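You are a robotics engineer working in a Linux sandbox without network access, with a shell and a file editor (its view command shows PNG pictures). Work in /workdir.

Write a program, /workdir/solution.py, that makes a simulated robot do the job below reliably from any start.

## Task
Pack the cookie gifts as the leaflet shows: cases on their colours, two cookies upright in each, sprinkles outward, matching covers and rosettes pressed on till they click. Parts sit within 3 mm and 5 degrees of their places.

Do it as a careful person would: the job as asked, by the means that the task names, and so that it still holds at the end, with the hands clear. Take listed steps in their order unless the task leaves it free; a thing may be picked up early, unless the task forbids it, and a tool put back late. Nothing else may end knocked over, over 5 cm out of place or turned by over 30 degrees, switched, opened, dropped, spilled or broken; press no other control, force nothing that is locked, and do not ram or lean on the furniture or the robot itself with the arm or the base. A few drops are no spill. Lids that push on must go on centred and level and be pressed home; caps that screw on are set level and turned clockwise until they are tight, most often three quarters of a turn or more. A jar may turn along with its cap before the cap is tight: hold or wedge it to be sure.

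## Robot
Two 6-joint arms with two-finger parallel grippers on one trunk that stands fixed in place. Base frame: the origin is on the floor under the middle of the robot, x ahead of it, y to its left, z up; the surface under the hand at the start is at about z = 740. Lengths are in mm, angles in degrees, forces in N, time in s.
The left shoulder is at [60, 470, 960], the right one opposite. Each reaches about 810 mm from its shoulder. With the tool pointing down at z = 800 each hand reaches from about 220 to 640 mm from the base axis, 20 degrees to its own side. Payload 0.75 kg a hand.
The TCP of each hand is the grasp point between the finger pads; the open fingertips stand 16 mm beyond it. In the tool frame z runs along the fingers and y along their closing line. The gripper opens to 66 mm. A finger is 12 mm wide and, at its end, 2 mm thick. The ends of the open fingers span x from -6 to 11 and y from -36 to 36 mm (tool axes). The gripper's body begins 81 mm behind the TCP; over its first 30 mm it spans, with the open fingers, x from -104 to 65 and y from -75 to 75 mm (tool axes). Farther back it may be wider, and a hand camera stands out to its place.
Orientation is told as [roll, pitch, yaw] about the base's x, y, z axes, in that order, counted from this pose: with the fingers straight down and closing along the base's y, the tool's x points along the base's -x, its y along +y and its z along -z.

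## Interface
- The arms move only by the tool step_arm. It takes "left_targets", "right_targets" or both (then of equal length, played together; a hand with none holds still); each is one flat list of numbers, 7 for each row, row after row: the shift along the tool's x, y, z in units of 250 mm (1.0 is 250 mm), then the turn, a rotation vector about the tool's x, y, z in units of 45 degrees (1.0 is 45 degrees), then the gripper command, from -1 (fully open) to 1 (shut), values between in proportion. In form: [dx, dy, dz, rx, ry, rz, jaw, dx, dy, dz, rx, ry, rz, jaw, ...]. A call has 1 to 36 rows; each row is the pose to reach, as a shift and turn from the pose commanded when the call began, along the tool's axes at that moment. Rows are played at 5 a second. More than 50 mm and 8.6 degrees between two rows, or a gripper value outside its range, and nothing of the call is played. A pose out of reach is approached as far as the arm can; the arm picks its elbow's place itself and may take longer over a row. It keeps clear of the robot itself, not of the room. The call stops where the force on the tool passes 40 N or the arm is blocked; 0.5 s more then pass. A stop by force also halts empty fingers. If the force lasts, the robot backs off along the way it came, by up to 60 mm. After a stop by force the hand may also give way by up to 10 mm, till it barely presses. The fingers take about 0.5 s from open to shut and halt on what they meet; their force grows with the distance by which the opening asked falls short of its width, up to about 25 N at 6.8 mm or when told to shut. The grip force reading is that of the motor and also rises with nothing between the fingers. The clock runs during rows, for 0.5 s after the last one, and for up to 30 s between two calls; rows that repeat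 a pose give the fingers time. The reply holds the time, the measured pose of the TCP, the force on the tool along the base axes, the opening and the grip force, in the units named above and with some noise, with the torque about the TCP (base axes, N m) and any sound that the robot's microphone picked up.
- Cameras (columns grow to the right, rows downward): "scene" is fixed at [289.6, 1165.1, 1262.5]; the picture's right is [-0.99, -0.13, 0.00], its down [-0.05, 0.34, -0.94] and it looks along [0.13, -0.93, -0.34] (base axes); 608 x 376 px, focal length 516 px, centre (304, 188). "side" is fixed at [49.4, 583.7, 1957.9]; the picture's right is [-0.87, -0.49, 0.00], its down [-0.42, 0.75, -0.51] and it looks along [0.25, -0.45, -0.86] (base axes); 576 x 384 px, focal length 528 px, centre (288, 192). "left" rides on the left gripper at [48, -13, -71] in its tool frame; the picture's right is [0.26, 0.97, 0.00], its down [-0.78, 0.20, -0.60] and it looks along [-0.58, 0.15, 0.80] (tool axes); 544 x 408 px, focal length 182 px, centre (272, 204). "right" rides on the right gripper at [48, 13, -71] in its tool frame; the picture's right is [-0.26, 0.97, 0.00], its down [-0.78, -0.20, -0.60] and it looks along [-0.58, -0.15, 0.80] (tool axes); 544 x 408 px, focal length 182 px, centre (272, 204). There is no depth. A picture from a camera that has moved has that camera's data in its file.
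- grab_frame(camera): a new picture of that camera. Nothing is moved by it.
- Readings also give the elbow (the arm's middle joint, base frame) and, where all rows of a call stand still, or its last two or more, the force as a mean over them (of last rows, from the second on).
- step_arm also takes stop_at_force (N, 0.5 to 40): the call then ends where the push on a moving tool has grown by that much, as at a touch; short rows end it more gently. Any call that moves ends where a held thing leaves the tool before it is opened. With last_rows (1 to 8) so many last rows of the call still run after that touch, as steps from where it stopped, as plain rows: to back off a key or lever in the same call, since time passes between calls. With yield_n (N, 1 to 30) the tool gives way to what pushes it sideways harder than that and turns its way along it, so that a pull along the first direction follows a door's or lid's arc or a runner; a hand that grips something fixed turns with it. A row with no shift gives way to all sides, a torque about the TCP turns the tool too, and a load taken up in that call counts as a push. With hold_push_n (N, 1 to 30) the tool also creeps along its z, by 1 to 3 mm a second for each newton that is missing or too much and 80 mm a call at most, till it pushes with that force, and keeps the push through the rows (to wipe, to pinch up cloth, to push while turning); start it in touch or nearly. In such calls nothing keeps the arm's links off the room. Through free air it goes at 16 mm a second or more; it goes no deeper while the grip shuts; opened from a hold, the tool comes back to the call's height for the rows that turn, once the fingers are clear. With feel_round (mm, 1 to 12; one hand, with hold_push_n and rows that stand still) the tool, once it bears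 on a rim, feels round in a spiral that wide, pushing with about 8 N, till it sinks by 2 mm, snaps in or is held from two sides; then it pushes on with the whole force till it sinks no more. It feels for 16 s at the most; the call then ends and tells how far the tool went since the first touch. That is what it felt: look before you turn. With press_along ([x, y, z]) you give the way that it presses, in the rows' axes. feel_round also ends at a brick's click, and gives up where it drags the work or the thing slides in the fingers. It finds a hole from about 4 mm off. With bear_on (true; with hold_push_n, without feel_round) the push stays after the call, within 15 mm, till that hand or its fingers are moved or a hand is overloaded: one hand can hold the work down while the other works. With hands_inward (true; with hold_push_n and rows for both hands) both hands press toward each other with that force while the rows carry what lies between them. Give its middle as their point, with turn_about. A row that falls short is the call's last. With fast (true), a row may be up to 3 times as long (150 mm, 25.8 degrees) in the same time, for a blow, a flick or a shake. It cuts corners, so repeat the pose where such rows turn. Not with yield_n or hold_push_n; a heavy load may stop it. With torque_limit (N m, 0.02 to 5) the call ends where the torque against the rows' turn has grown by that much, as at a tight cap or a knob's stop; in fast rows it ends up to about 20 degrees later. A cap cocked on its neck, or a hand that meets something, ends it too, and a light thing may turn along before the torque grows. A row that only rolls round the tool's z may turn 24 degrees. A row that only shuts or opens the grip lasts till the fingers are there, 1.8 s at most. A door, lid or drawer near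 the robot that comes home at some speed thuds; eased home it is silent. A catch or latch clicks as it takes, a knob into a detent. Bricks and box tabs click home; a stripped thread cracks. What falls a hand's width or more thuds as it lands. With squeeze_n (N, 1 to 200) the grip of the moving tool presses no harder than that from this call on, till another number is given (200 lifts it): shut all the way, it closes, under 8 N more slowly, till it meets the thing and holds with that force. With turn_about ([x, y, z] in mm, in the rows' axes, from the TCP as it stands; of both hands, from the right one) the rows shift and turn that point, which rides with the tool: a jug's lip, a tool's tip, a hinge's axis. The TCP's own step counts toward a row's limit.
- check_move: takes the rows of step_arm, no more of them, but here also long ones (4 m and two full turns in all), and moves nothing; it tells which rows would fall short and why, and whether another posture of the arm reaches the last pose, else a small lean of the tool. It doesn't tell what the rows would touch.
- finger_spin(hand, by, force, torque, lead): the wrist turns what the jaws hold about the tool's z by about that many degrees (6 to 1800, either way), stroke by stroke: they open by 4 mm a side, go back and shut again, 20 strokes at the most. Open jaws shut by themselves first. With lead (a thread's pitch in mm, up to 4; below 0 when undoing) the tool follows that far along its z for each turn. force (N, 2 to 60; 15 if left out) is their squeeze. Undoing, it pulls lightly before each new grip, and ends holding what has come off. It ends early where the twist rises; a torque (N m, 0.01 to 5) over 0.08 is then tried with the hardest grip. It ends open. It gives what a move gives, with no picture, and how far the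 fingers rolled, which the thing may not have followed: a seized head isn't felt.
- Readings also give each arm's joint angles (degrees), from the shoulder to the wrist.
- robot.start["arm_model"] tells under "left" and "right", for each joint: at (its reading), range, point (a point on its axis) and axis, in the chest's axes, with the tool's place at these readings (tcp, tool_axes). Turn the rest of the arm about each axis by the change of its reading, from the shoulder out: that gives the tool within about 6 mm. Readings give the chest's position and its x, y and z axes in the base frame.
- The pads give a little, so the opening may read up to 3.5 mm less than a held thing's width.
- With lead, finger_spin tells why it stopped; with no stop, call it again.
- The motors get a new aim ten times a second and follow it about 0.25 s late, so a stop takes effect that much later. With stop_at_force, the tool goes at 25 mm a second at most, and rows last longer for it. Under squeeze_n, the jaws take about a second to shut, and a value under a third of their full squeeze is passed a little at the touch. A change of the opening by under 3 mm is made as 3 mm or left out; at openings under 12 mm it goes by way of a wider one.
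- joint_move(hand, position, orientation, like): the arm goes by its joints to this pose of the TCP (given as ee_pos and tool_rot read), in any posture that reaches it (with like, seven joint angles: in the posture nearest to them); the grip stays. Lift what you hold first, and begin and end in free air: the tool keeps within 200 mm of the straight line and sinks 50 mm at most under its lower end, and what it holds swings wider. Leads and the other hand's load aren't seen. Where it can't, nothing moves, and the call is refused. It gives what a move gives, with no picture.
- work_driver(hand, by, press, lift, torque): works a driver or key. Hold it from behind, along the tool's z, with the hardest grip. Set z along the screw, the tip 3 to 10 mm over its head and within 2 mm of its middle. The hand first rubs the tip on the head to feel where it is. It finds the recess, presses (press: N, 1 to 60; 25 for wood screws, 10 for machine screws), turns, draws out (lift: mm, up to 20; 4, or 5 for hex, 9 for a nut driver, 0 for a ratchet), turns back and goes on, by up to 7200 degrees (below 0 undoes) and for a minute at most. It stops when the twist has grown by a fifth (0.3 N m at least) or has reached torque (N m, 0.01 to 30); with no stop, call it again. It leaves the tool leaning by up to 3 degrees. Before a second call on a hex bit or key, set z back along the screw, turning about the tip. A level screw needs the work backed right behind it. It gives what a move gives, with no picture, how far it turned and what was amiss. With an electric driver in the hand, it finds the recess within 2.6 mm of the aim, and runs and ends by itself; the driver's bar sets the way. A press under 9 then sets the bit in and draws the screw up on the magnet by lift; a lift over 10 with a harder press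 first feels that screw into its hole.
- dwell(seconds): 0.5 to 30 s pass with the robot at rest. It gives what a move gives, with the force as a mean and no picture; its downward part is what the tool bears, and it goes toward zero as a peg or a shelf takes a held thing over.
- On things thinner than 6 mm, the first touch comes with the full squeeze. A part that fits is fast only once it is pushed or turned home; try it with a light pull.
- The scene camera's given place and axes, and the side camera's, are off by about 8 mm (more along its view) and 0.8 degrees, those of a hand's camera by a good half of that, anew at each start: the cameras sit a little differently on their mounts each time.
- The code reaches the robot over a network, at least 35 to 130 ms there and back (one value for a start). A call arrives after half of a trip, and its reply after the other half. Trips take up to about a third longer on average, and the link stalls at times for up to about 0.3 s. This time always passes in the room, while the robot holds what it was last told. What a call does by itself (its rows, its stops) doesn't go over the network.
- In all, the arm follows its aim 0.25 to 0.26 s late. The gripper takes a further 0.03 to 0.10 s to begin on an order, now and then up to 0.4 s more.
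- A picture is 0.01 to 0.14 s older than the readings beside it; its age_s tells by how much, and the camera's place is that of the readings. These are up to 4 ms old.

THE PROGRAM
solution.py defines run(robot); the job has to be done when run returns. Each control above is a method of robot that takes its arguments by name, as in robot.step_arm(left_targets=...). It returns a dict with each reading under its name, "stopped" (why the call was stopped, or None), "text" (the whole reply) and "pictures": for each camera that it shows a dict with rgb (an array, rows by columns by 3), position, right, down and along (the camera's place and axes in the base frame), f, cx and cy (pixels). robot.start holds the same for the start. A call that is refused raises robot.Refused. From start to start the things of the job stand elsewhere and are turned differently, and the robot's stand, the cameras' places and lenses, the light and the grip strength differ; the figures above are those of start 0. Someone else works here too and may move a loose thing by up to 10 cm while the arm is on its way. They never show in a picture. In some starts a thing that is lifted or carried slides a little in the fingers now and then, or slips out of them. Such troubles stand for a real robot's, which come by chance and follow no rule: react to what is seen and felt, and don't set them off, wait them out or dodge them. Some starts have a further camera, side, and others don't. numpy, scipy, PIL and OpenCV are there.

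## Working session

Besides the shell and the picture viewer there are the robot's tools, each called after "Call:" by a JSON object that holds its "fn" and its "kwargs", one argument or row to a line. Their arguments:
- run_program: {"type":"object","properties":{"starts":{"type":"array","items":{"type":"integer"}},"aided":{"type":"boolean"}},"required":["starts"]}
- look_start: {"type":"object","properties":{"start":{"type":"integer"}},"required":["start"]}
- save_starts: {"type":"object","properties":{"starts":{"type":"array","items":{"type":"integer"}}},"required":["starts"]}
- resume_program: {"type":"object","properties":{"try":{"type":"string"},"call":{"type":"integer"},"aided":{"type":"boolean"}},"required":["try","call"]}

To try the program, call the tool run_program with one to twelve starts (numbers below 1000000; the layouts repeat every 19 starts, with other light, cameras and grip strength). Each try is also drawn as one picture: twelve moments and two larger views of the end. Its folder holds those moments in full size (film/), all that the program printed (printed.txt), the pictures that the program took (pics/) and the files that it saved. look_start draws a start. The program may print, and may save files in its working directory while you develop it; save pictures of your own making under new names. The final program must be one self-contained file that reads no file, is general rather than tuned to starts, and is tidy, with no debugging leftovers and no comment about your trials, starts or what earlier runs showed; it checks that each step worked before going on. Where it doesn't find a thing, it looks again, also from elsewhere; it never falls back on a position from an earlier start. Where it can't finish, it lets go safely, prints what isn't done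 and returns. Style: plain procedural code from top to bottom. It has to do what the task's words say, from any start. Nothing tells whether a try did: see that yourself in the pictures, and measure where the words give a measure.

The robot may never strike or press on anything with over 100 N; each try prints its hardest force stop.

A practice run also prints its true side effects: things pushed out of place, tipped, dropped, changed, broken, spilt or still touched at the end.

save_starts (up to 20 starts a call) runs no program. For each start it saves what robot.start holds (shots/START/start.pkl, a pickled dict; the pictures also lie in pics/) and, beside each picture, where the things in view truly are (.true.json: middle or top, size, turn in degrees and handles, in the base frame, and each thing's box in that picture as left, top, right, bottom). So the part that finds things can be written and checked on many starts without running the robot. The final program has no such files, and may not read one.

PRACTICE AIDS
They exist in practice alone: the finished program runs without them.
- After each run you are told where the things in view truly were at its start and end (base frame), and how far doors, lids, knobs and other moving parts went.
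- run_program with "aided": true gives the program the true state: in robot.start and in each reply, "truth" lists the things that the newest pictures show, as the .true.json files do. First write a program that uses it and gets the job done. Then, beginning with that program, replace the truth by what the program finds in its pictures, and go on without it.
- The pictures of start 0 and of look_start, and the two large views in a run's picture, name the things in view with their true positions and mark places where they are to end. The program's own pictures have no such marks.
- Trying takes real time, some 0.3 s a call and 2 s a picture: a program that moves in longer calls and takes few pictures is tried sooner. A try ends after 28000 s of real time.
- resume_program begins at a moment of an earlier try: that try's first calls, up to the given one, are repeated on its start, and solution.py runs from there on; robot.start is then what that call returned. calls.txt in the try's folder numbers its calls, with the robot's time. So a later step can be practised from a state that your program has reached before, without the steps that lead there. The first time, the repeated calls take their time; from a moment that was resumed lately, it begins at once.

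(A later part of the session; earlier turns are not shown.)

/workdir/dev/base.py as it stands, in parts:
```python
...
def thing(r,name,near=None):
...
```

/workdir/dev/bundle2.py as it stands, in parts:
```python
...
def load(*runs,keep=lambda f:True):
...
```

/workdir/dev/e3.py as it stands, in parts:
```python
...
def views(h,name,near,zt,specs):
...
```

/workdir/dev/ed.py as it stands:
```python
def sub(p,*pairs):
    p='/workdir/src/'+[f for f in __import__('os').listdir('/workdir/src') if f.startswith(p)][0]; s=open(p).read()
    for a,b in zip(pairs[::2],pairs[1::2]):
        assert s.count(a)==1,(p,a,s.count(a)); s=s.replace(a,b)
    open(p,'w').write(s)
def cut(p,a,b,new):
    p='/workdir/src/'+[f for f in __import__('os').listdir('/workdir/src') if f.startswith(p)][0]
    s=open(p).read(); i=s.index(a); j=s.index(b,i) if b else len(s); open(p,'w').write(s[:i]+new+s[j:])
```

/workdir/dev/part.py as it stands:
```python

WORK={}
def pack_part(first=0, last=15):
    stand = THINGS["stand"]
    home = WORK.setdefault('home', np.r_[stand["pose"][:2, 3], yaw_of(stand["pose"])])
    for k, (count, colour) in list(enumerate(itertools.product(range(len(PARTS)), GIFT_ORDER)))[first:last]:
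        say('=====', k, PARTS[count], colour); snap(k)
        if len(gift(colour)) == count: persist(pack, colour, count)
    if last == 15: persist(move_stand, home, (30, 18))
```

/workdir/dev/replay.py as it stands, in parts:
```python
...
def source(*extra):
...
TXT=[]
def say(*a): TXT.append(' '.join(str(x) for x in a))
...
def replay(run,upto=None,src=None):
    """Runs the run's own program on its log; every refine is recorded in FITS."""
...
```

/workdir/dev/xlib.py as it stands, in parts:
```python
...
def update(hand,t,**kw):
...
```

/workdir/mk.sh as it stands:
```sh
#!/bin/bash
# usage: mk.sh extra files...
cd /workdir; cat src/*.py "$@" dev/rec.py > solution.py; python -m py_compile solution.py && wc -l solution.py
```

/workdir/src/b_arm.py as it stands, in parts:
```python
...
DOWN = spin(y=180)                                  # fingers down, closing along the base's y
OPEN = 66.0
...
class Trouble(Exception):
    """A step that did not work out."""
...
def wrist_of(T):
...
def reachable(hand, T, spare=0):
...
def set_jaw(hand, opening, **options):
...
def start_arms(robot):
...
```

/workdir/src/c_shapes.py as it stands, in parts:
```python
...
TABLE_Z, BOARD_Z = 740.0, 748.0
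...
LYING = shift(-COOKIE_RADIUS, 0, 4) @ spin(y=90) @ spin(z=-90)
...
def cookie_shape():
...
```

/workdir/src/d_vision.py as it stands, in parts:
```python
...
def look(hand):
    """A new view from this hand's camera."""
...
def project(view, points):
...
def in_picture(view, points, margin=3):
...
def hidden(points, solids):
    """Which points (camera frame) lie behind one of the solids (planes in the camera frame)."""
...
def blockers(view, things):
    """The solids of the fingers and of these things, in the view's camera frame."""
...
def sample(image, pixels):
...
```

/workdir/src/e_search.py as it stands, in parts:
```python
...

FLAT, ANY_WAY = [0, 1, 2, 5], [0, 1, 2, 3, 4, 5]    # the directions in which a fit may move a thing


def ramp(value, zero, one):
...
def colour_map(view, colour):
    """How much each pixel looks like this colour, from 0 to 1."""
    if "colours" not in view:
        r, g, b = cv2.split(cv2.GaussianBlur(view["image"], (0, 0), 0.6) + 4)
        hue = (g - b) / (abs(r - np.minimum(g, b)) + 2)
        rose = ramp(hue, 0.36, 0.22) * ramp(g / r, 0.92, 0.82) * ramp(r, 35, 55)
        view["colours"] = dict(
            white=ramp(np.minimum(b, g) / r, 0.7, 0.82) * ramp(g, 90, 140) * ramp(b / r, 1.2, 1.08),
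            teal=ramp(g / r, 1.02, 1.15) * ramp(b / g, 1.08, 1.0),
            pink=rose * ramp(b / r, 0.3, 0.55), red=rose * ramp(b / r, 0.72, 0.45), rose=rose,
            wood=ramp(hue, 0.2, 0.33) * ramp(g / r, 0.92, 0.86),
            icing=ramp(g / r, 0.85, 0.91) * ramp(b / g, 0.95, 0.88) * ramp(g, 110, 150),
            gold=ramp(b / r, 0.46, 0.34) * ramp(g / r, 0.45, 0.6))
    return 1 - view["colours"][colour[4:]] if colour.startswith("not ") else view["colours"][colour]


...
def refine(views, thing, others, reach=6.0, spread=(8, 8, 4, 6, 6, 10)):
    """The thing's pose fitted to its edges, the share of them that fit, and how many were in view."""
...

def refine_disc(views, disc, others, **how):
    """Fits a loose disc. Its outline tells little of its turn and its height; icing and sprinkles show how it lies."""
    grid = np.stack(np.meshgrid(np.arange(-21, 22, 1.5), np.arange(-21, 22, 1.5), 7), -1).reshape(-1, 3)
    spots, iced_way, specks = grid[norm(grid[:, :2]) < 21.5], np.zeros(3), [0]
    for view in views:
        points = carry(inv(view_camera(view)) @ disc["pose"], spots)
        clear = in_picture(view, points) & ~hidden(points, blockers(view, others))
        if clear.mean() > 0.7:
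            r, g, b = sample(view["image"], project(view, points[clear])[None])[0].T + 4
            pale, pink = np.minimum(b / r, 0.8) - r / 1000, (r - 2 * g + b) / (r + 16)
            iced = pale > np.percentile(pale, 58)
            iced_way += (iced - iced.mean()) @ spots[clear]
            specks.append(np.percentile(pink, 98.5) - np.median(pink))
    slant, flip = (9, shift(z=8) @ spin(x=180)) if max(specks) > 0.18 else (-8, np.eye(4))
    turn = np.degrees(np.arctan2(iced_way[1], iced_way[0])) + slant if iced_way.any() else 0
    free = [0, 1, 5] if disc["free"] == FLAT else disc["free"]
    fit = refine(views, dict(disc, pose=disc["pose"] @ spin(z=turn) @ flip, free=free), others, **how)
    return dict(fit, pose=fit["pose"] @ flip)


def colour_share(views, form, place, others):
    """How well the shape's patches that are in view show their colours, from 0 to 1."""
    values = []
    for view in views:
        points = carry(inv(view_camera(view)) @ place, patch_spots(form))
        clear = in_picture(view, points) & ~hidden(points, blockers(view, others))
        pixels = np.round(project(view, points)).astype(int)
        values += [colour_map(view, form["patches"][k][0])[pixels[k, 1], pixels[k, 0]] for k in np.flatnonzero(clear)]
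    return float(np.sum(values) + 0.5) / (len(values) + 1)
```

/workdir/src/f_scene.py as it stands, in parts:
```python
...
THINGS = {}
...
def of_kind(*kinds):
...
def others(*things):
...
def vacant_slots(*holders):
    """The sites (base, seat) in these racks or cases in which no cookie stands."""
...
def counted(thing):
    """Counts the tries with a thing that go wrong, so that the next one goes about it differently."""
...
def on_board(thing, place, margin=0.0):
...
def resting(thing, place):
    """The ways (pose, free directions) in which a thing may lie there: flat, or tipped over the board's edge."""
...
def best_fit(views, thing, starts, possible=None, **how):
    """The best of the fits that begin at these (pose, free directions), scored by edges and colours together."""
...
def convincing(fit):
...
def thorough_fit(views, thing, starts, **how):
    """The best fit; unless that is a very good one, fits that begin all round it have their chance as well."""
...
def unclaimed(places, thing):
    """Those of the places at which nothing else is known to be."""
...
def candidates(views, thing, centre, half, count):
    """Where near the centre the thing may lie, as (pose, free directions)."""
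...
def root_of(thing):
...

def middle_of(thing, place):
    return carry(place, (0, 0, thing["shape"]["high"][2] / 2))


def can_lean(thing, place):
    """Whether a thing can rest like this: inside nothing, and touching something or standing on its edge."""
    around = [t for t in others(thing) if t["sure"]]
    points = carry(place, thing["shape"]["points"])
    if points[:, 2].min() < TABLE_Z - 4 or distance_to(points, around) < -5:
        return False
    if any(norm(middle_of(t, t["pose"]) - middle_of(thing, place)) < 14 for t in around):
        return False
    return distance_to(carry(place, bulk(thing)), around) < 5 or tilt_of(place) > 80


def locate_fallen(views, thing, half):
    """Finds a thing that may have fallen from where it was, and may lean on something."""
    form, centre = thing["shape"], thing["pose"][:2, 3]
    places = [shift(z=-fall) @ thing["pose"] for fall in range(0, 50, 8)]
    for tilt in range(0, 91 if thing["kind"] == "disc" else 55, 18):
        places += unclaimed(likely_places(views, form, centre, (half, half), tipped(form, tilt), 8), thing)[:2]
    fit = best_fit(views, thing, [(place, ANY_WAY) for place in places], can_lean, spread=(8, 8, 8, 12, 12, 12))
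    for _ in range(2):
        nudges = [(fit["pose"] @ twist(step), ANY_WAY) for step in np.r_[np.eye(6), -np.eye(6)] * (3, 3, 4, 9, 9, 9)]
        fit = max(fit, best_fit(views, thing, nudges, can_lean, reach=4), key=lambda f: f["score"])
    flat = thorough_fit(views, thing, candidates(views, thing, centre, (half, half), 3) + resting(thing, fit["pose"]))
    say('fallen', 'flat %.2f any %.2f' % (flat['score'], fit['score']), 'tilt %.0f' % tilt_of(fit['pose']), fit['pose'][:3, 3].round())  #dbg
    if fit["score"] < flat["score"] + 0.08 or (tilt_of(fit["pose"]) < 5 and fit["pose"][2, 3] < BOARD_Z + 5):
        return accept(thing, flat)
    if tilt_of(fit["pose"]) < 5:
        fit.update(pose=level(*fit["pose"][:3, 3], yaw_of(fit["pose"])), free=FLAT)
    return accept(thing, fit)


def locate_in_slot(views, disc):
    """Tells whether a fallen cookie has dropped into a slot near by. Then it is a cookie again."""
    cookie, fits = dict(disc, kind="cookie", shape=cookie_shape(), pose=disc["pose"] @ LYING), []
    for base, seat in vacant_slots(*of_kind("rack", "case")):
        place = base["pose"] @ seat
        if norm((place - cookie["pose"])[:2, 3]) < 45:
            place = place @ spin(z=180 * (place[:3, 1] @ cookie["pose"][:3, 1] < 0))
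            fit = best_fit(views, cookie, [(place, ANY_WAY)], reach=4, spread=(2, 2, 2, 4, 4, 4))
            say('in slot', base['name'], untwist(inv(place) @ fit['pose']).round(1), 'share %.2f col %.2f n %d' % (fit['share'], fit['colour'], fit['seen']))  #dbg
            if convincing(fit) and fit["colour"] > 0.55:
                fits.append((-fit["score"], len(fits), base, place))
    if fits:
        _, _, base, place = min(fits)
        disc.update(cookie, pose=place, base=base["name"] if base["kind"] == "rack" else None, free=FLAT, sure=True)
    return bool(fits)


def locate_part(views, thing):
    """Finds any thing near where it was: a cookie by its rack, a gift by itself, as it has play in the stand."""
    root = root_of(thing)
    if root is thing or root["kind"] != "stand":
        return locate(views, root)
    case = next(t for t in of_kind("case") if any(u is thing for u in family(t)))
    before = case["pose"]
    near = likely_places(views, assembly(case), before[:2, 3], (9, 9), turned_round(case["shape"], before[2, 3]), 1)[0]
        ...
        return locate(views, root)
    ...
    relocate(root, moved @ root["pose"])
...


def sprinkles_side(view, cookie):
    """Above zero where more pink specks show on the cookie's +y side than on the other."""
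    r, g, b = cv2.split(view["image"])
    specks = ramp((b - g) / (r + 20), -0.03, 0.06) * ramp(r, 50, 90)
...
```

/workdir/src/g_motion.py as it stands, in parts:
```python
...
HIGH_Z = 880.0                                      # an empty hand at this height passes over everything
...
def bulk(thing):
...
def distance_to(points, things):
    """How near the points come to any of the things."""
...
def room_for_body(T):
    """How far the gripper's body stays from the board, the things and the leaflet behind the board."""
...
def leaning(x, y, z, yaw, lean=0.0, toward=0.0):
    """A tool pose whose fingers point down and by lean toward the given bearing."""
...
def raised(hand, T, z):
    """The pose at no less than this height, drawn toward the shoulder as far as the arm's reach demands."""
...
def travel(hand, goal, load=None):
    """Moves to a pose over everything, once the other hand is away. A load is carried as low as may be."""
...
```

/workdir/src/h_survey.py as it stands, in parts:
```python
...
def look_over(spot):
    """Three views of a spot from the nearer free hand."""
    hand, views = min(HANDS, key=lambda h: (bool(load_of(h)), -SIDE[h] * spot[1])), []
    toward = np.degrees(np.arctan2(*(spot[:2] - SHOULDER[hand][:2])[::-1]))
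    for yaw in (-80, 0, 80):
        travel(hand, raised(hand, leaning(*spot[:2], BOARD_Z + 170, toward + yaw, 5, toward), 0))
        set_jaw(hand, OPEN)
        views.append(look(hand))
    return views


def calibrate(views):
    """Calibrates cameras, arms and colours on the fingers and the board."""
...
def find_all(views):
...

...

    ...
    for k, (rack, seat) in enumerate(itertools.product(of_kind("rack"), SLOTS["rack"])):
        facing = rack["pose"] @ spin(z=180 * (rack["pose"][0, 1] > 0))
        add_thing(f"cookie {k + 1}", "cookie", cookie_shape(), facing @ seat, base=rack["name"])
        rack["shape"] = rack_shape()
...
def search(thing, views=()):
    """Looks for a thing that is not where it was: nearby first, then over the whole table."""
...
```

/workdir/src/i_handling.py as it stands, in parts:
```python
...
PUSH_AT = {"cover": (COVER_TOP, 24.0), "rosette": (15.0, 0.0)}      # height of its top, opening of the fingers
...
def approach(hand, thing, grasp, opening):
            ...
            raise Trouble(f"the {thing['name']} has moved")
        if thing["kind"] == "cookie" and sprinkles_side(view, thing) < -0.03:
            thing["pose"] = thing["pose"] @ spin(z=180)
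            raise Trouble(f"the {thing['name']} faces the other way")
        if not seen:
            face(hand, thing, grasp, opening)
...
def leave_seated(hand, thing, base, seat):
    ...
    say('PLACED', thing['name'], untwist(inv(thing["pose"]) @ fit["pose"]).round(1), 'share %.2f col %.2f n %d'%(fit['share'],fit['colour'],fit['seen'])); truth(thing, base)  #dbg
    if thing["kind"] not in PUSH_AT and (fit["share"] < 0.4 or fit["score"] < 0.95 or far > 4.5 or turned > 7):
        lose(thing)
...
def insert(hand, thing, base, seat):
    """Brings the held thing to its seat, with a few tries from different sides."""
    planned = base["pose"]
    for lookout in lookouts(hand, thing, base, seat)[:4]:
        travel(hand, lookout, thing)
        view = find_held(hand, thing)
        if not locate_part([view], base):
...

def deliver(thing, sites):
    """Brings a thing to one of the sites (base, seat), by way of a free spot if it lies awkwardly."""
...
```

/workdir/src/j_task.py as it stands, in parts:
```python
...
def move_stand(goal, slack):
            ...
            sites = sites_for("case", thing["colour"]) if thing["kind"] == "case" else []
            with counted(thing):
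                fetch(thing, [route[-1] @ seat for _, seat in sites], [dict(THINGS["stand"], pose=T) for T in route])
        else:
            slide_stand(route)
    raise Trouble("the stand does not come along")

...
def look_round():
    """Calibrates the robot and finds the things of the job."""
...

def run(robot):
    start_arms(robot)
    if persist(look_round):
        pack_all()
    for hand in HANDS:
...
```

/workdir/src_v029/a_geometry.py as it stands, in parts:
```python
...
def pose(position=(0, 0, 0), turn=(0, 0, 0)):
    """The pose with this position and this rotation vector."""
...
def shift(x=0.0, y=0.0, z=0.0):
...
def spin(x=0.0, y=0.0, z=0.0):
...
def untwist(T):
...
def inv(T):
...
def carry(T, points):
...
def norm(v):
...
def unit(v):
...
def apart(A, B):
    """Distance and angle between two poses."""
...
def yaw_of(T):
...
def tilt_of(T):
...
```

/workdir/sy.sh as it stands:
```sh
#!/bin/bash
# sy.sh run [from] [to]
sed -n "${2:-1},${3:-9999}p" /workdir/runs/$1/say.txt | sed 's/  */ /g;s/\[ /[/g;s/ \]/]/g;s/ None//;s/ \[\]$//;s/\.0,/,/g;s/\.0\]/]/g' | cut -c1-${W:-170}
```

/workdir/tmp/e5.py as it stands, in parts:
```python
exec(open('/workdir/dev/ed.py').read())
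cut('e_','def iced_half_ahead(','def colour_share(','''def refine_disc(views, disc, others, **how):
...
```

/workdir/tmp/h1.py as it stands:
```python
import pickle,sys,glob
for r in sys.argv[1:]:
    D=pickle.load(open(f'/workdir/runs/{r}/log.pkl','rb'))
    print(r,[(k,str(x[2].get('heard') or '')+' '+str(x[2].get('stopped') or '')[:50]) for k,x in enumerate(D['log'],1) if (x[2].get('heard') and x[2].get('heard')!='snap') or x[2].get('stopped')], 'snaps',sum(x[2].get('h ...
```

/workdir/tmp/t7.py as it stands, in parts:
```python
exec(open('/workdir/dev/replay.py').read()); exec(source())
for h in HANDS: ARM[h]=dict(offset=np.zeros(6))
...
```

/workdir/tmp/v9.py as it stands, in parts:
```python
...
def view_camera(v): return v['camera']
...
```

```bash
cd /workdir && python - <<'E'
import pickle,numpy as np
exec(open('/workdir/src/a_geometry.py').read()); exec(open('/workdir/src/b_arm.py').read())
np.set_printoptions(precision=2,suppress=True)
def T_of(r,h):
    T=shift(*r[h+'_ee_pos']); T[:3,:3]=Rotation.from_euler('xyz',r[h+'_tool_rot'],degrees=True).as_matrix(); return T@DOWN
for run,h,a,b in (('033_start0','right',243,258),('033_start0','right',292,306),('033_start25','left',226,238),('033_start29','right',256,266)):
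    L=pickle.load(open(f'/workdir/runs/{run}/log.pkl','rb'))['log']
    for k in range(a,b):
        n,kw,r=L[k]
        if n=='grab_frame' or 'refused' in r: continue
        T=T_of(r,h); t=r.get('text','')
        print(run[-3:],k+1,n[:4],T[:3,3].round(),'w',wrist_of(T).round(),'x',T[:3,0],'f',r[h+'_ft_force'],r[h+'_width'],'SHORT' if 'short by' in t else '')
E
W=150 ./sy.sh 033_start0 143 158;  W=150 ./sy.sh 033_start0 184 196
```

```text
rt0 245 step [344.   1. 814.] w [162.   5. 896.] x [-0.41 -0.01 -0.91] f [-2.2, -8.1, 3.9] 53.8 
rt0 246 step [344.   1. 811.] w [162.   5. 891.] x [-0.4  -0.   -0.91] f [-2.1, -9.0, 6.6] 53.8 
rt0 247 step [344.   2. 810.] w [161.   5. 890.] x [-0.4   0.   -0.92] f [-1.8, -3.1, 5.3] 53.8 
rt0 248 step [343.   2. 810.] w [160.   5. 890.] x [-0.4  -0.01 -0.92] f [-0.2, 0.3, 4.6] 53.6 
rt0 249 step [343.   1. 811.] w [160.   5. 890.] x [-0.4  -0.02 -0.92] f [0.5, -0.3, -1.6] 53.6 
rt0 250 step [344.   2. 812.] w [160.   5. 890.] x [-0.39 -0.01 -0.92] f [0.4, 1.5, -1.3] 53.6 
rt0 251 step [344.   1. 813.] w [159.   5. 890.] x [-0.39 -0.01 -0.92] f [1.5, 0.1, -1.0] 53.6 
rt0 253 step [343.   2. 803.] w [159.   7. 880.] x [-0.39 -0.01 -0.92] f [-2.6, -8.3, 7.2] 53.6 SHORT
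rt0 254 join [343.   3. 803.] w [159.   7. 881.] x [-0.39 -0.01 -0.92] f [-1.4, -2.6, 1.7] 53.6 
rt0 256 step [342.   2. 849.] w [158.   6. 928.] x [-0.4  -0.01 -0.92] f [1.5, 9.9, -4.7] 53.5 
rt0 257 step [341.  28. 850.] w [161.  25. 937.] x [-0.43 -0.   -0.9 ] f [-2.7, -8.6, 2.9] 53.5 
rt0 293 step [346.   2. 806.] w [161.   2. 881.] x [-0.38 -0.02 -0.93] f [1.1, 1.2, 2.3] 53.5 
rt0 294 step [344.   4. 802.] w [160.   2. 881.] x [-0.4  -0.02 -0.92] f [-1.0, 2.6, -2.5] 53.5 
rt0 295 step [344.   3. 802.] w [161.   2. 881.] x [-0.39 -0.01 -0.92] f [-0.3, -0.5, -2.2] 53.5 
rt0 296 step [344.   2. 803.] w [161.   3. 881.] x [-0.39 -0.02 -0.92] f [-0.2, -0.7, -0.6] 53.5 
rt0 297 step [344.   3. 802.] w [161.   2. 881.] x [-0.4  -0.02 -0.92] f [-0.9, 1.9, -0.9] 53.5 
rt0 299 step [344.   2. 797.] w [160.   1. 876.] x [-0.4  -0.02 -0.92] f [-2.3, -7.5, 3.7] 53.5 SHORT
rt0 300 join [344.   2. 797.] w [160.   2. 876.] x [-0.4  -0.02 -0.92] f [-0.6, -0.8, 0.3] 53.5 
rt0 302 step [344.   2. 797.] w [160.   2. 876.] x [-0.4  -0.02 -0.92] f [0.7, -0.8, -0.1] 53.5 
rt0 303 step [344.   2. 797.] w [161.   1. 877.] x [-0.4  -0.02 -0.92] f [-0.5, -0.5, 0.0] 65.5 
rt0 304 step [293.   4. 816.] w [109.   2. 895.] x [-0.4  -0.02 -0.92] f [1.4, 8.4, -6.4] 65.5 
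rt0 306 step [293.   4. 816.] w [109.   2. 896.] x [-0.4  -0.02 -0.92] f [1.2, 8.4, -5.7] 65.5 
t25 227 step [348.  -1. 814.] w [168.   2. 899.] x [-0.43 -0.01 -0.9 ] f [-1.9, 7.8, 3.6] 53.6 
t25 228 step [348.  -2. 813.] w [168.   1. 898.] x [-0.43 -0.01 -0.9 ] f [-1.6, 7.0, 3.9] 53.6 
t25 229 step [348.  -4. 815.] w [168.  -0. 900.] x [-0.43 -0.02 -0.9 ] f [-1.1, 5.2, 0.9] 53.6 
t25 230 step [348.  -3. 815.] w [168.  -1. 900.] x [-0.43 -0.01 -0.9 ] f [1.1, 0.2, -0.4] 53.6 
t25 232 step [349.  -4. 800.] w [169.  -2. 885.] x [-0.43 -0.02 -0.9 ] f [-3.5, 9.4, 7.9] 53.4 
t25 234 step [349.  -5. 800.] w [169.  -2. 885.] x [-0.43 -0.02 -0.9 ] f [-1.0, -0.3, 0.7] 53.4 
t25 235 step [349.  -6. 801.] w [168.  -2. 886.] x [-0.43 -0.02 -0.9 ] f [1.3, -1.1, 0.0] 65.4 
t25 236 step [298.  -5. 823.] w [118.  -1. 910.] x [-0.43 -0.02 -0.9 ] f [2.2, -9.3, -6.3] 65.4 
t25 238 step [298.  -5. 824.] w [118.  -1. 910.] x [-0.43 -0.02 -0.9 ] f [1.5, -8.5, -5.1] 65.4 
t29 257 step [351.   4. 820.] w [182.  -1. 925.] x [-0.53 -0.08 -0.85] f [0.0, 0.6, -0.1] 53.6 
t29 258 step [351.   4. 819.] w [182.  -1. 926.] x [-0.53 -0.08 -0.84] f [-0.1, -2.2, -0.3] 53.6 
t29 260 step [352.   4. 804.] w [183.  -1. 910.] x [-0.53 -0.08 -0.85] f [-3.6, -9.6, 7.7] 53.6 
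t29 262 step [352.   4. 804.] w [183.  -1. 910.] x [-0.53 -0.09 -0.85] f [0.1, 1.4, 1.5] 53.6 
t29 263 step [353.   4. 804.] w [183.  -1. 910.] x [-0.53 -0.08 -0.85] f [0.6, 1.7, -0.8] 65.5 
t29 264 step [307.   3. 833.] w [138.  -2. 939.] x [-0.53 -0.08 -0.85] f [2.8, 8.6, -5.9] 65.5 
t29 266 step [ 256. -494.  998.] w [ 260. -488. 1198.] x [-1.   -0.04  0.02] f [-4.3, 0.3, -3.3] 65.5 
[241] held [0.1 -0.4 -1.6 0.9 12. 1.9] share 0.62 col 0.72 n 155 w 53.8
[242] lookouts 20 [159, 156, 123]
[244] held [-0.1 -0. 0.3 0.3 1.9 -1.] share 0.61 col 0.50 n 187 w 53.8
[244] fit red case [-1.7 -2.1 0.4 0. 0. -0.8] share 0.82 col 0.65 n 186 
[252] held [0.3 0.1 -0.1 -0.1 0.5 0.1] share 0.58 col 0.46 n 218 w 53.6
[252] fit red case [0. -0.1 0.2 -0. 0. 0.] share 0.28 col 0.37 n 157 BAD
[252] OFF [24. 0.3 0.2 -0.1 -0.4 0.4] [24. 0.3 0.2 -0.1 -0.4 0.4]
[252] spare -0.5
[253] SHORT arm can: row 5 (row 5: the arm would meet the robot's body; short by 5.0 mm and 0.0 degrees)
right j
[255] held [0.9 -0.1 0.7 -0.2 0.3 1.8] share 0.35 col 0.25 n 139 w 53.6
[255] fit red case [0. 0. -0. 0. 0. 0.] share 0.04 col 0.56 n 121 BAD
[255] OFF [13.9 1.8 1.1 -0.1 -0.2 0.3] [13.9 1.8 1.1 -0.1 -0.2 0.3]
[255] NOT HOME
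[258] held [3.8 -0. -0.6 0.2 -7.1 -2.7] share 0.54 col 0.40 n 136 w 53.5
[258] fit red case [1.5 -0.6 0.4 -0. 0. -0.1] share 0.83 col 0.63 n 172 
[292] OFF [18.1 0.4 -0.9 -0.6 1.2 -0.7] [18.1 0.4 -0.9 -0.6 1.2 -0.7]
[298] held [0.4 0.3 -0.5 -0.7 2. -0.] share 0.54 col 0.28 n 153 w 53.5
[298] fit red case [0. -0. 0.3 0. 0. -0.] share 0.48 col 0.34 n 123 BAD
[298] OFF [14.9 0.3 -0.2 -0.5 3.7 0.1] [14.9 0.3 -0.2 -0.5 3.7 0.1]
[298] spare -0.5
[299] SHORT arm can: row 3 (row 3: the arm would meet the robot's body; short by 4.0 mm and 0.0 degrees)
right j
[301] held [-2.3 0.6 2. -0.1 -0.6 -0.4] share 0.53 col 0.27 n 108 w 53.5
[301] fit red case [0. -0. 0. 0. 0. -0.] share 0.55 col 0.35 n 67 BAD
[301] OFF [8. 0.5 2. -0.5 3. -0.5] [8. 0.5 2. -0.5 3. -0.5]
[305] PLACED cookie 4 [0.7 -0.4 -0.8 1.1 0.3 -10.8] share 0.58 col 0.43 n 100
[305] TROUBLE the cookie 4 does not sit right 
[316] fit stand [1.6 -2.8 -1.1 -0. -0. -0.3] share 0.80 col 0.75 n 2284 
```

```bash
cd /workdir && cat > tmp/e6.py <<'E'
exec(open('/workdir/dev/ed.py').read())
sub('e_','''ramp(b / g, 0.95, 0.88) * ramp(g, 110, 150),''','''ramp(b / g, 0.92, 0.85) * ramp(g, 65, 100),''')
cut('e_','def refine_disc(','def colour_share(','''def face_colours(view, place, spots, others):
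    """Those of the spots (frame of the place) that are in view, and their red, green and blue."""
    points = carry(inv(view_camera(view)) @ place, spots)
    clear = in_picture(view, points) & ~hidden(points, blockers(view, others))
    return spots[clear], sample(view["image"], project(view, points)[None])[0][clear].T + 4


def speckled(colours):
    """How much pink specks stand out among these colours; from SPRINKLED on, they are sprinkles."""
    r, g, b = colours
    pink = (r - 2 * g + b) / (r + 16)
    return np.percentile(pink, 98.5) - np.median(pink) if len(pink) else 0.0


def refine_disc(views, disc, others, **how):
    """Fits a loose disc. Its outline tells little of its turn and its height; icing and sprinkles show how it lies."""
    face = np.array([(x, y, 7) for x in range(-21, 22) for y in range(-21, 22) if np.hypot(x, y) < 21.5])
    iced_way, face_up = np.zeros(3), False
    for view in views:
        spots, (r, g, b) = face_colours(view, disc["pose"], face, others)
        if len(spots) > 0.7 * len(face) and unit((inv(disc["pose"]) @ view_camera(view))[:3, 3])[2] > 0.45:
            pale = np.minimum(b / r, 0.8) - r / 1000
            iced = pale > np.percentile(pale, 58)
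            iced_way += (iced - iced.mean()) @ spots
            face_up |= speckled((r, g, b)) > SPRINKLED
    slant, flip = (9, shift(z=8) @ spin(x=180)) if face_up else (-8, np.eye(4))
    turn = np.degrees(np.arctan2(iced_way[1], iced_way[0])) + slant if iced_way.any() else 0
    free = [0, 1, 5] if disc["free"] == FLAT else disc["free"]
    fit = refine(views, dict(disc, pose=disc["pose"] @ spin(z=turn) @ flip, free=free), others, **how)
    return dict(fit, pose=fit["pose"] @ flip)


''')
sub('e_','''a fit may move a thing
''','''a fit may move a thing
SPRINKLED = 0.18
''')
cut('f_','def middle_of(','def locate_fallen(','''def can_lean(thing, place):
    """Whether a thing can rest like this: inside nothing, and touching something or standing on its edge."""
    around = [t for t in others(thing) if t["sure"]]
    points, floor = carry(place, thing["shape"]["points"]), BOARD_Z if on_board(thing, place) else TABLE_Z
    if points[:, 2].min() < floor - 4 or distance_to(points, around) < -5 or not unclaimed([place], thing):
        return False
    return distance_to(carry(place, bulk(thing)), around) < 5 or tilt_of(place) > 80


''')
sub('f_','''    flat = thorough_fit(views, thing, candidates(views, thing, centre, (half, half), 3) + resting(thing, fit["pose"]))
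''','''    starts = [way for way in resting(thing, fit["pose"]) if unclaimed(way[:1], thing)]
    flat = thorough_fit(views, thing, starts + candidates(views, thing, centre, (half, half), 3))
''')
cut('f_','def locate_in_slot(','def locate_part(','''def locate_in_slot(views, disc):
    """Tells whether a fallen cookie has dropped into a slot near by, where it may lean. Then it is a cookie again."""
    cookie, fits = dict(disc, kind="cookie", shape=cookie_shape(), pose=disc["pose"] @ LYING), []
    for base, seat in vacant_slots(*of_kind("rack", "case")):
        slot = base["pose"] @ seat
        for lean in (0, -11, 11) if norm((slot - cookie["pose"])[:2, 3]) < 45 else ():
            place = slot @ pose((0, 0, 7), (lean, 0, 0)) @ shift(z=-7)
            place = place @ spin(z=180 * (place[:3, 1] @ cookie["pose"][:3, 1] < 0))
            fit = best_fit(views, cookie, [(place, ANY_WAY)], reach=4, spread=(2, 2, 2, 4, 4, 4))
            say('in slot', base['name'], lean, untwist(inv(place) @ fit['pose']).round(1), 'share %.2f col %.2f n %d' % (fit['share'], fit['colour'], fit['seen']))  #dbg
            if convincing(fit) and fit["colour"] > 0.6:
                held_by = base["name"] if base["kind"] == "rack" and not lean else None
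                fits.append((0.1 * bool(lean) - fit["score"], len(fits), held_by, place))
    if fits:
        _, _, held_by, place = min(fits)
        disc.update(cookie, pose=place, base=held_by, free=FLAT, sure=True)
    return bool(fits)


''')
cut('f_','\n\ndef sprinkles_side(',None,'')
sub('h_','''    for yaw in (-80, 0, 80):
        travel(hand, raised(hand, leaning(*spot[:2], BOARD_Z + 170, toward + yaw, 5, toward), 0))
        set_jaw(hand, OPEN)
        views.append(look(hand))
    return views
''','''    for yaw in (-80, 0, 80):
        goal = raised(hand, leaning(max(spot[0], 260), spot[1], BOARD_Z + 170, toward + yaw, 5, toward), 0)
        if not yaw or reachable(hand, goal, spare=0.5):
            travel(hand, goal)
            set_jaw(hand, OPEN)
            views.append(look(hand))
    return views
''','"""Three views of a spot','"""Views of a spot')
sub('i_','''        if thing["kind"] == "cookie" and sprinkles_side(view, thing) < -0.03:
            thing["pose"] = thing["pose"] @ spin(z=180)
            raise Trouble(f"the {thing['name']} faces the other way")
''','',
'''    if thing["kind"] not in PUSH_AT and (fit["share"]''','''    if thing["kind"] in ("case", "cookie") and (fit["share"]''',
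'''    planned = base["pose"]
    for lookout''','''    planned = base["pose"]
    if room_for_body(planned @ seat @ inv(thing["held"])) < 0:
        raise Trouble(f"the {thing['name']} sits askew in the fingers")
    for lookout''',
'''def deliver(thing, sites):''','''def specks_on(hand, cookie, side):
    """Looks at the cookie's face on this side of its y. Returns how speckled it is."""
    planned = cookie["pose"]
    spot, heading = carry(planned, (0, 40 * side, 0)), yaw_of(planned) - 90 * side
    goals = [raised(hand, leaning(*spot[:2], HIGH_Z, heading + turn), 0) for turn in (0, -30, 30, -60, 60, -90, 90)]
    travel(hand, next((T for T in goals if reachable(hand, T)), goals[0]))
    set_jaw(hand, OPEN)
    view = look(hand)
    if not locate_part([view], cookie):
        search(root_of(cookie), [view])
    if cookie["kind"] != "cookie" or apart(planned, cookie["pose"])[0] > 20:
        raise Trouble(f"the {cookie['name']} has moved")
    face = np.array([(x, 3.5 * side, z) for x in range(-18, 19) for z in range(35, 49) if np.hypot(x, z - 27) < 22])
    specks = speckled(face_colours(view, cookie["pose"], face, others(cookie))[1])
    say('sprinkles', side, '%.2f' % specks)  #dbg
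    return specks


def find_sprinkles(hand, cookie):
    """Turns the cookie's frame, if need be, so that its sprinkles are on its +y side."""
    ahead = specks_on(hand, cookie, 1)
    if ahead < SPRINKLED and specks_on(hand, cookie, -1) > ahead + SPRINKLED / 3:
        cookie["pose"] = cookie["pose"] @ spin(z=180)


def deliver(thing, sites):''')
sub('j_','''    with counted(thing):
        deliver(thing, sites)
''','''    with counted(thing):
        if kind == "cookie":
            find_sprinkles("left" if thing["pose"][1, 3] > 0 else "right", thing)
        deliver(thing, sites)
''')
sub('h_','''        facing = rack["pose"] @ spin(z=180 * (rack["pose"][0, 1] > 0))
''','''        facing = rack["pose"] @ spin(z=180 * (rack["pose"][0, 1] > 0))      # the near face is looked at first
''')
E
python tmp/e6.py
cat > tmp/sv.py <<'E'
exec(open('/workdir/dev/replay.py').read())
for run in sys.argv[1:]:
    src=source()+'''
def run(robot):
    start_arms(robot); look_round()
'''
    TXT.clear(); replay('/workdir/runs/'+run,src=src)
    print(run,len(THINGS),F.n,' '.join('%s %s/%s'%(t.split()[1][:4],t.split('share ')[1][2:4],t.split('col ')[1][2:4]) for t in TXT if t.startswith('fit rack')),sum('BAD' in t for t in TXT),flush=True)
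E
(python tmp/sv.py 025_start25 025_start26 025_start27 025_start28 025_start31 025_start32 > tmp/sv1.txt 2>&1 &); python tmp/sv.py 025_start33 025_start34 025_start35 025_start36 025_start37 025_start49 2>&1 | tail -20; sleep 5; tail -20 tmp/sv1.txt; grep -h "fit rack" runs/025_start2[5-8]/say.txt | head -0; for r in 25 26 27 28 31 32 33 34 35 36 37 49; do grep -m2 "fit rack" runs/025_start$r/say.txt | sed 's/.*share//' | tr '\n' ' '; echo; done
```

```text
<function run at 0x7f415c959300> 19 30 rack 76/95 rack 77/93 0
<function run at 0x7f415c955580> 19 30 rack 80/90 rack 79/90 0
<function run at 0x7f415c959620> 19 30 rack 76/78 rack 77/73 0
<function run at 0x7f4164d2ee80> 19 30 rack 80/78 rack 76/76 0
<function run at 0x7f415c95b920> 19 30 rack 73/92 rack 76/88 0
<function run at 0x7f415c958cc0> 19 30 rack 65/94 rack 59/85 0
<function run at 0x7f6b5208d300> 19 30 rack 80/80 rack 79/76 0
<function run at 0x7f6b52021580> 19 30 rack 80/90 rack 80/88 0
<function run at 0x7f6b5208d620> 19 30 rack 70/94 rack 68/95 0
<function run at 0x7f6b5a72ae80> 19 30 rack 78/85 rack 68/90 0
<function run at 0x7f6b5208f920> 19 30 rack 72/94 rack 67/89 0
<function run at 0x7f6b5208ccc0> 19 30 rack 75/80 rack 67/68 0
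 0.80 col 0.79 n 1045   0.79 col 0.75 n 1159  
 0.80 col 0.89 n 957   0.80 col 0.88 n 1061  
 0.70 col 0.94 n 1135   0.68 col 0.96 n 1058  
 0.78 col 0.85 n 896   0.68 col 0.88 n 844  
 0.72 col 0.94 n 897   0.66 col 0.88 n 977  
 0.75 col 0.80 n 1215   0.67 col 0.76 n 1038  
 0.75 col 0.95 n 1064   0.77 col 0.93 n 986  
 0.80 col 0.91 n 1033   0.78 col 0.91 n 1083  
 0.76 col 0.75 n 1075   0.77 col 0.71 n 1013  
 0.79 col 0.78 n 926   0.76 col 0.76 n 1023  
 0.73 col 0.91 n 987   0.76 col 0.86 n 891  
 0.65 col 0.95 n 874   0.59 col 0.92 n 1255  
```

```bash
cd /workdir && ./mk.sh dev/part.py dev/drop.py dev/found.py dev/x12.py
```

```text
2171 solution.py
```

Call:
{"fn": "run_program", "kwargs": {
  "starts": [6,25,29],
  "aided": true
}}

```text
start 6: the program ran to its end; ended at 739 s after 467 calls; force stops 0; side effects: none; picture: runs/034_start6/film.png
truly, at the start (base frame, mm): gift display stand middle [491.0, -22.0, 758.0], turned -89.0 degrees; pink cookie case middle [351.0, -278.0, 760.0], turned 77.0 degrees; gift cookie middle [460.0, 208.0, 780.0], turned -89.0 degrees; gift cookie middle [470.0, -252.0, 780.0], turned -89.0 degrees; red cookie case middle [333.0, 218.0, 760.0], turned 43.0 degrees; gift cookie middle [496.0, 208.0, 780.0], turned -89.0 degrees; gift cookie middle [506.0, -252.0, 780.0], turned -89.0 degrees; teal cookie case middle [594.0, 76.0, 760.0], turned 69.0 degrees; gift cookie middle [532.0, 209.0, 780.0], turned -89.0 degrees; gift cookie middle [542.0, -251.0, 780.0], turned -89.0 degrees; pink striped cover middle [379.0, -374.0, 774.0], turned -82.0 degrees; gold rosette middle [352.0, 318.0, 755.0], turned 29.0 degrees; red striped cover middle [627.0, -295.0, 774.0], turned 154.0 degrees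; gold rosette middle [609.0, 249.0, 755.0], turned -157.0 degrees; teal striped cover middle [349.0, -479.0, 770.0], turned 174.0 degrees; gold rosette middle [626.0, 337.0, 755.0], turned -45.0 degrees
truly, at the end (base frame, mm): gift display stand middle [354.0, 5.0, 758.0], turned -88.0 degrees; pink cookie case middle [350.0, 96.0, 772.0], turned 92.0 degrees; gift cookie middle [338.0, 93.0, 791.0], turned -88.0 degrees; gift cookie middle [345.0, -86.0, 790.0], turned -88.0 degrees; red cookie case middle [354.0, 6.0, 772.0], turned 92.0 degrees; gift cookie middle [342.0, 5.0, 790.0], turned -88.0 degrees; gift cookie middle [369.0, 6.0, 790.0], turned 92.0 degrees; teal cookie case middle [358.0, -86.0, 772.0], turned 92.0 degrees; gift cookie middle [365.0, 96.0, 790.0], turned 92.0 degrees; gift cookie middle [372.0, -86.0, 790.0], turned 92.0 degrees; pink striped cover middle [379.0, -374.0, 774.0], turned -82.0 degrees; gold rosette middle [352.0, 318.0, 755.0], turned 29.0 degrees; red striped cover middle [627.0, -295.0, 774.0], turned 154.0 degrees; gold rosette middle [609.0, 249.0, 755.0], turned -157.0 degrees; teal striped cover middle [350.0, -479.0, 770.0], turned 174.0 degrees; gold rosette middle [626.0, 337.0, 755.0], turned -45.0 degrees
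Trouble: the stand has moved.
Trouble: the stand has moved.
[] [3, 3, 3]

start 25: the program ran to its end; ended at 790 s after 472 calls; force stops 0; side effects: none; picture: runs/034_start25/film.png
truly, at the start (base frame, mm): gift display stand middle [491.0, -22.0, 758.0], turned -89.0 degrees; pink cookie case middle [351.0, -278.0, 760.0], turned 77.0 degrees; gift cookie middle [460.0, 208.0, 780.0], turned -89.0 degrees; gift cookie middle [470.0, -252.0, 780.0], turned -89.0 degrees; red cookie case middle [333.0, 218.0, 760.0], turned 43.0 degrees; gift cookie middle [496.0, 208.0, 780.0], turned -89.0 degrees; gift cookie middle [506.0, -252.0, 780.0], turned -89.0 degrees; teal cookie case middle [594.0, 76.0, 760.0], turned 69.0 degrees; gift cookie middle [532.0, 209.0, 780.0], turned -89.0 degrees; gift cookie middle [542.0, -251.0, 780.0], turned -89.0 degrees; pink striped cover middle [379.0, -374.0, 774.0], turned -82.0 degrees; gold rosette middle [352.0, 318.0, 755.0], turned 29.0 degrees; red striped cover middle [627.0, -295.0, 774.0], turned 154.0 degrees; gold rosette middle [609.0, 249.0, 755.0], turned -157.0 degrees; teal striped cover middle [349.0, -479.0, 770.0], turned 174.0 degrees; gold rosette middle [626.0, 337.0, 755.0], turned -45.0 degrees
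truly, at the end (base frame, mm): gift display stand middle [358.0, -2.0, 758.0], turned -91.0 degrees; pink cookie case middle [360.0, 89.0, 772.0], turned 89.0 degrees; gift cookie middle [344.0, -1.0, 790.0], turned -91.0 degrees; gift cookie middle [342.0, -95.0, 791.0], turned -91.0 degrees; red cookie case middle [357.0, -2.0, 772.0], turned 89.0 degrees; gift cookie middle [347.0, 89.0, 790.0], turned -91.0 degrees; gift cookie middle [370.0, -3.0, 790.0], turned 89.0 degrees; teal cookie case middle [356.0, -94.0, 772.0], turned 89.0 degrees; gift cookie middle [374.0, 89.0, 790.0], turned 89.0 degrees; gift cookie middle [369.0, -94.0, 790.0], turned 89.0 degrees; pink striped cover middle [379.0, -374.0, 774.0], turned -82.0 degrees; gold rosette middle [352.0, 318.0, 755.0], turned 29.0 degrees; red striped cover middle [627.0, -295.0, 774.0], turned 154.0 degrees; gold rosette middle [610.0, 249.0, 755.0], turned -157.0 degrees; teal striped cover middle [350.0, -479.0, 770.0], turned 174.0 degrees; gold rosette middle [626.0, 337.0, 755.0], turned -45.0 degrees
Trouble: stopped in row 6 (left hand): the held thing left the tool; the commanded pose is now the measured one.
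Trouble: the cookie 2 is out of reach.
[] [3, 3, 3]

start 29: the program ran to its end; ended at 747 s after 476 calls; force stops 0; side effects: none; picture: runs/034_start29/film.png
truly, at the start (base frame, mm): gift display stand middle [426.0, 62.0, 758.0], turned 176.0 degrees; pink cookie case middle [338.0, -142.0, 760.0], turned -80.0 degrees; gift cookie middle [461.0, 222.0, 780.0], turned -90.0 degrees; gift cookie middle [461.0, -238.0, 780.0], turned -90.0 degrees; red cookie case middle [602.0, -35.0, 760.0], turned 8.0 degrees; gift cookie middle [497.0, 222.0, 780.0], turned -90.0 degrees; gift cookie middle [497.0, -238.0, 780.0], turned -90.0 degrees; teal cookie case middle [345.0, 214.0, 760.0], turned -7.0 degrees; gift cookie middle [533.0, 222.0, 780.0], turned -90.0 degrees; gift cookie middle [533.0, -238.0, 780.0], turned -90.0 degrees; pink striped cover middle [532.0, -379.0, 774.0], turned -11.0 degrees; gold rosette middle [348.0, 282.0, 755.0], turned 102.0 degrees; red striped cover middle [655.0, -318.0, 772.0], turned -168.0 degrees; gold rosette middle [483.0, 299.0, 755.0], turned 88.0 degrees; teal striped cover middle [357.0, -335.0, 774.0], turned -141.0 degrees; gold rosette middle [365.0, 340.0, 755.0], turned 127.0 degrees
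truly, at the end (base frame, mm): gift display stand middle [352.0, 2.0, 758.0], turned 92.0 degrees; pink cookie case middle [356.0, -91.0, 772.0], turned -88.0 degrees; gift cookie middle [366.0, 3.0, 790.0], turned 92.0 degrees; gift cookie middle [338.0, 1.0, 790.0], turned -88.0 degrees; red cookie case middle [352.0, 2.0, 772.0], turned 92.0 degrees; gift cookie middle [334.0, 94.0, 790.0], turned -88.0 degrees; gift cookie middle [370.0, -90.0, 790.0], turned 91.0 degrees; teal cookie case middle [348.0, 94.0, 772.0], turned -88.0 degrees; gift cookie middle [362.0, 96.0, 790.0], turned 92.0 degrees; gift cookie middle [343.0, -90.0, 790.0], turned -88.0 degrees; pink striped cover middle [532.0, -379.0, 774.0], turned -11.0 degrees; gold rosette middle [348.0, 281.0, 755.0], turned 102.0 degrees; red striped cover middle [655.0, -318.0, 772.0], turned -168.0 degrees; gold rosette middle [483.0, 299.0, 755.0], turned 88.0 degrees; teal striped cover middle [357.0, -336.0, 774.0], turned -141.0 degrees; gold rosette middle [365.0, 339.0, 755.0], turned 127.0 degrees
Trouble: the held thing left the tool.
['cookie 3'] [3, 3, 3]
```

```bash
cd /workdir && for r in 6 25 29; do grep "sprinkles" runs/034_start$r/say.txt | cut -d' ' -f3- | tr '\n' '|'; echo; done; W=130 ./sy.sh 034_start6 | grep -n "SLIDE\|TROUBLE\|fit stand\|slid" | head -24; python tmp/h1.py 034_start6 034_start25 034_start29;  W=130 ./sy.sh 034_start25 | grep -n -B7 -A8 "left the tool" | head -40; W=130 ./sy.sh 034_start25 | grep -n -B6 "out of reach"
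```

```text
1 0.09|-1 0.42|1 0.42|1 0.50|1 0.47|1 0.37|1 0.40|
1 0.09|-1 0.38|1 0.44|1 0.41|1 0.44|1 0.33|1 0.43|
1 0.11|-1 0.48|1 0.49|1 0.37|1 0.44|1 0.49|1 0.43|1 0.46|
3:[30] fit stand [492.2 -23. 749.9 0. 0. -89.] share 0.88 col 1.00 n 2151 
18:[40] SLIDE right stand lean 10 11 11
19:[43] fit stand [7.8 -9.8 -2.2 0. 0. -36.] share 0.07 col 0.50 n 325 BAD
20:[43] fit stand [-12.1 -64.2 -1.5 0. 0. 3.3] share 0.78 col 0.96 n 146 
21:[43] TROUBLE the stand has moved 
23:[45] SLIDE right stand lean 0 7 7
24:[48] fit stand [-5.1 -20.1 0.2 0. 0. -2.6] share 0.49 col 0.95 n 273 
25:[48] TROUBLE the stand has moved 
27:[50] SLIDE left stand lean 0 5 5
28:[54] fit stand [0.5 -2.9 0.7 0. 0. 2.1] share 0.90 col 0.99 n 363 
29:[56] fit stand [-0. 0.1 0. 0. 0. 0.1] share 0.92 col 0.95 n 257 
31:[63] slid [-2.5 3.9 1.2 0.3 -0.1 1.7]
33:[67] fit stand [-1.1 -0.5 0.8 0. 0. 0.1] share 0.88 col 0.99 n 318 
41:[83] fit stand [0. 0.3 -1.1 0. 0. -0.1] share 0.88 col 0.98 n 299 
43:[90] fit stand [-0.1 0.2 0.1 -0. 0. 0.1] share 0.87 col 0.88 n 227 
47:[96] fit stand [0. -0. 0.1 0. 0. -0.] share 0.88 col 0.88 n 222 
51:[100] fit stand [0.1 0.1 0. -0. 0. 0.] share 0.90 col 0.88 n 221 
56:[102] fit stand [0.1 0.1 -0.1 -0. 0. 0.] share 0.90 col 0.85 n 204 
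81:[154] fit stand [-1.4 0.6 0.1 0. 0. -0.3] share 0.99 col 0.97 n 141 
83:[160] fit stand [0.1 0.1 -0.1 0. 0. 0.] share 0.38 col 0.94 n 79 BAD
88:[162] fit stand [0.1 0.2 -0.1 -0. -0. 0.] share 0.52 col 0.95 n 67 
102:[179] fit stand [1.3 -1. -0.2 0. 0. 0.7] share 0.85 col 0.80 n 316 
104:[185] fit stand [0.2 0.1 0.1 -0. 0. -0.] share 0.87 col 0.83 n 282 
109:[187] fit stand [0.1 0.1 0.1 0. 0. -0.1] share 0.94 col 0.81 n 286 
034_start6 [] snaps 0
034_start25 [(139, ' stopped in row 6 (left hand): the held thing left ')] snaps 0
034_start29 [] snaps 0
78-[128] fit red case [-0.1 -0.2 -0.2 0. 0. -0.1] share 0.95 col 0.77 n 204 
79-[130] fit red case [0.2 0.1 0.1 0. 0. 0.1] share 0.98 col 0.74 n 191 
80-[133] closed 49.6 12.0
81-[135] held [0.2 -0. -0.2 -0. -0.6 -0.2] share 0.90 col 0.59 n 188 w 49.6
82-[136] lookouts 14 [104, 98, 97]
83-[138] held [0.1 -0. 0.1 -0. -0. -0.2] share 0.91 col 0.72 n 188 w 49.6
84-[138] fit stand [-0.6 -0.4 -0.1 -0. 0. 0.1] share 0.94 col 0.88 n 178 
85:[140] TROUBLE stopped in row 6 (left hand): the held thing left the tool; the commanded pose is now the measured one 
86-[140] DROPPED red case [366.69 0.41 798.97]
87-[152] fit stand [0.7 0.2 0. 0. -0. -0.1] share 0.92 col 0.78 n 1627 
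88-[152] fallen flat 0.60 any 1.66 tilt 1 [386. 15. 768.]
89-[152] fit red case [15.5 -18.7 -30.7 -0. -0.5 -0.3] share 0.96 col 0.70 n 635 
90-[152] FOUND red case case [386. 15. 780.] tilt 0 true off [-1.8 1.8 -0.2] 0
91-[152] DELIVER red case left lean 0 cost 0
92-[155] fit red case [-0. -0.1 0.1 0. -0. -0.2] share 0.93 col 0.77 n 204 
93-[157] fit red case [0.2 0.1 0.1 0. 0. 0.1] share 0.94 col 0.76 n 191 
126-[216] fit cookie 2 [-1.5 -0.2 -1.2 0.9 3.4 -0.8] share 0.75 col 0.82 n 122 
127-[218] fit cookie 2 [-0.3 -0.2 0.2 -0.3 2.2 -0.2] share 0.77 col 0.74 n 100 
128-[223] closed 53.4 6.8
129-[225] held [-2.2 0.3 -2.9 5.3 8.1 1.8] share 0.54 col 0.55 n 115 w 53.4
130-[227] held [0.2 -0.8 -2.3 -1.5 -4.6 1.3] share 0.59 col 0.70 n 119 w 53.4
131-[232] fit cookie 2 [-0.7 0.6 0. -0. -0. 2.1] share 0.74 col 0.74 n 129 
132:[232] TROUBLE the cookie 2 is out of reach 
```

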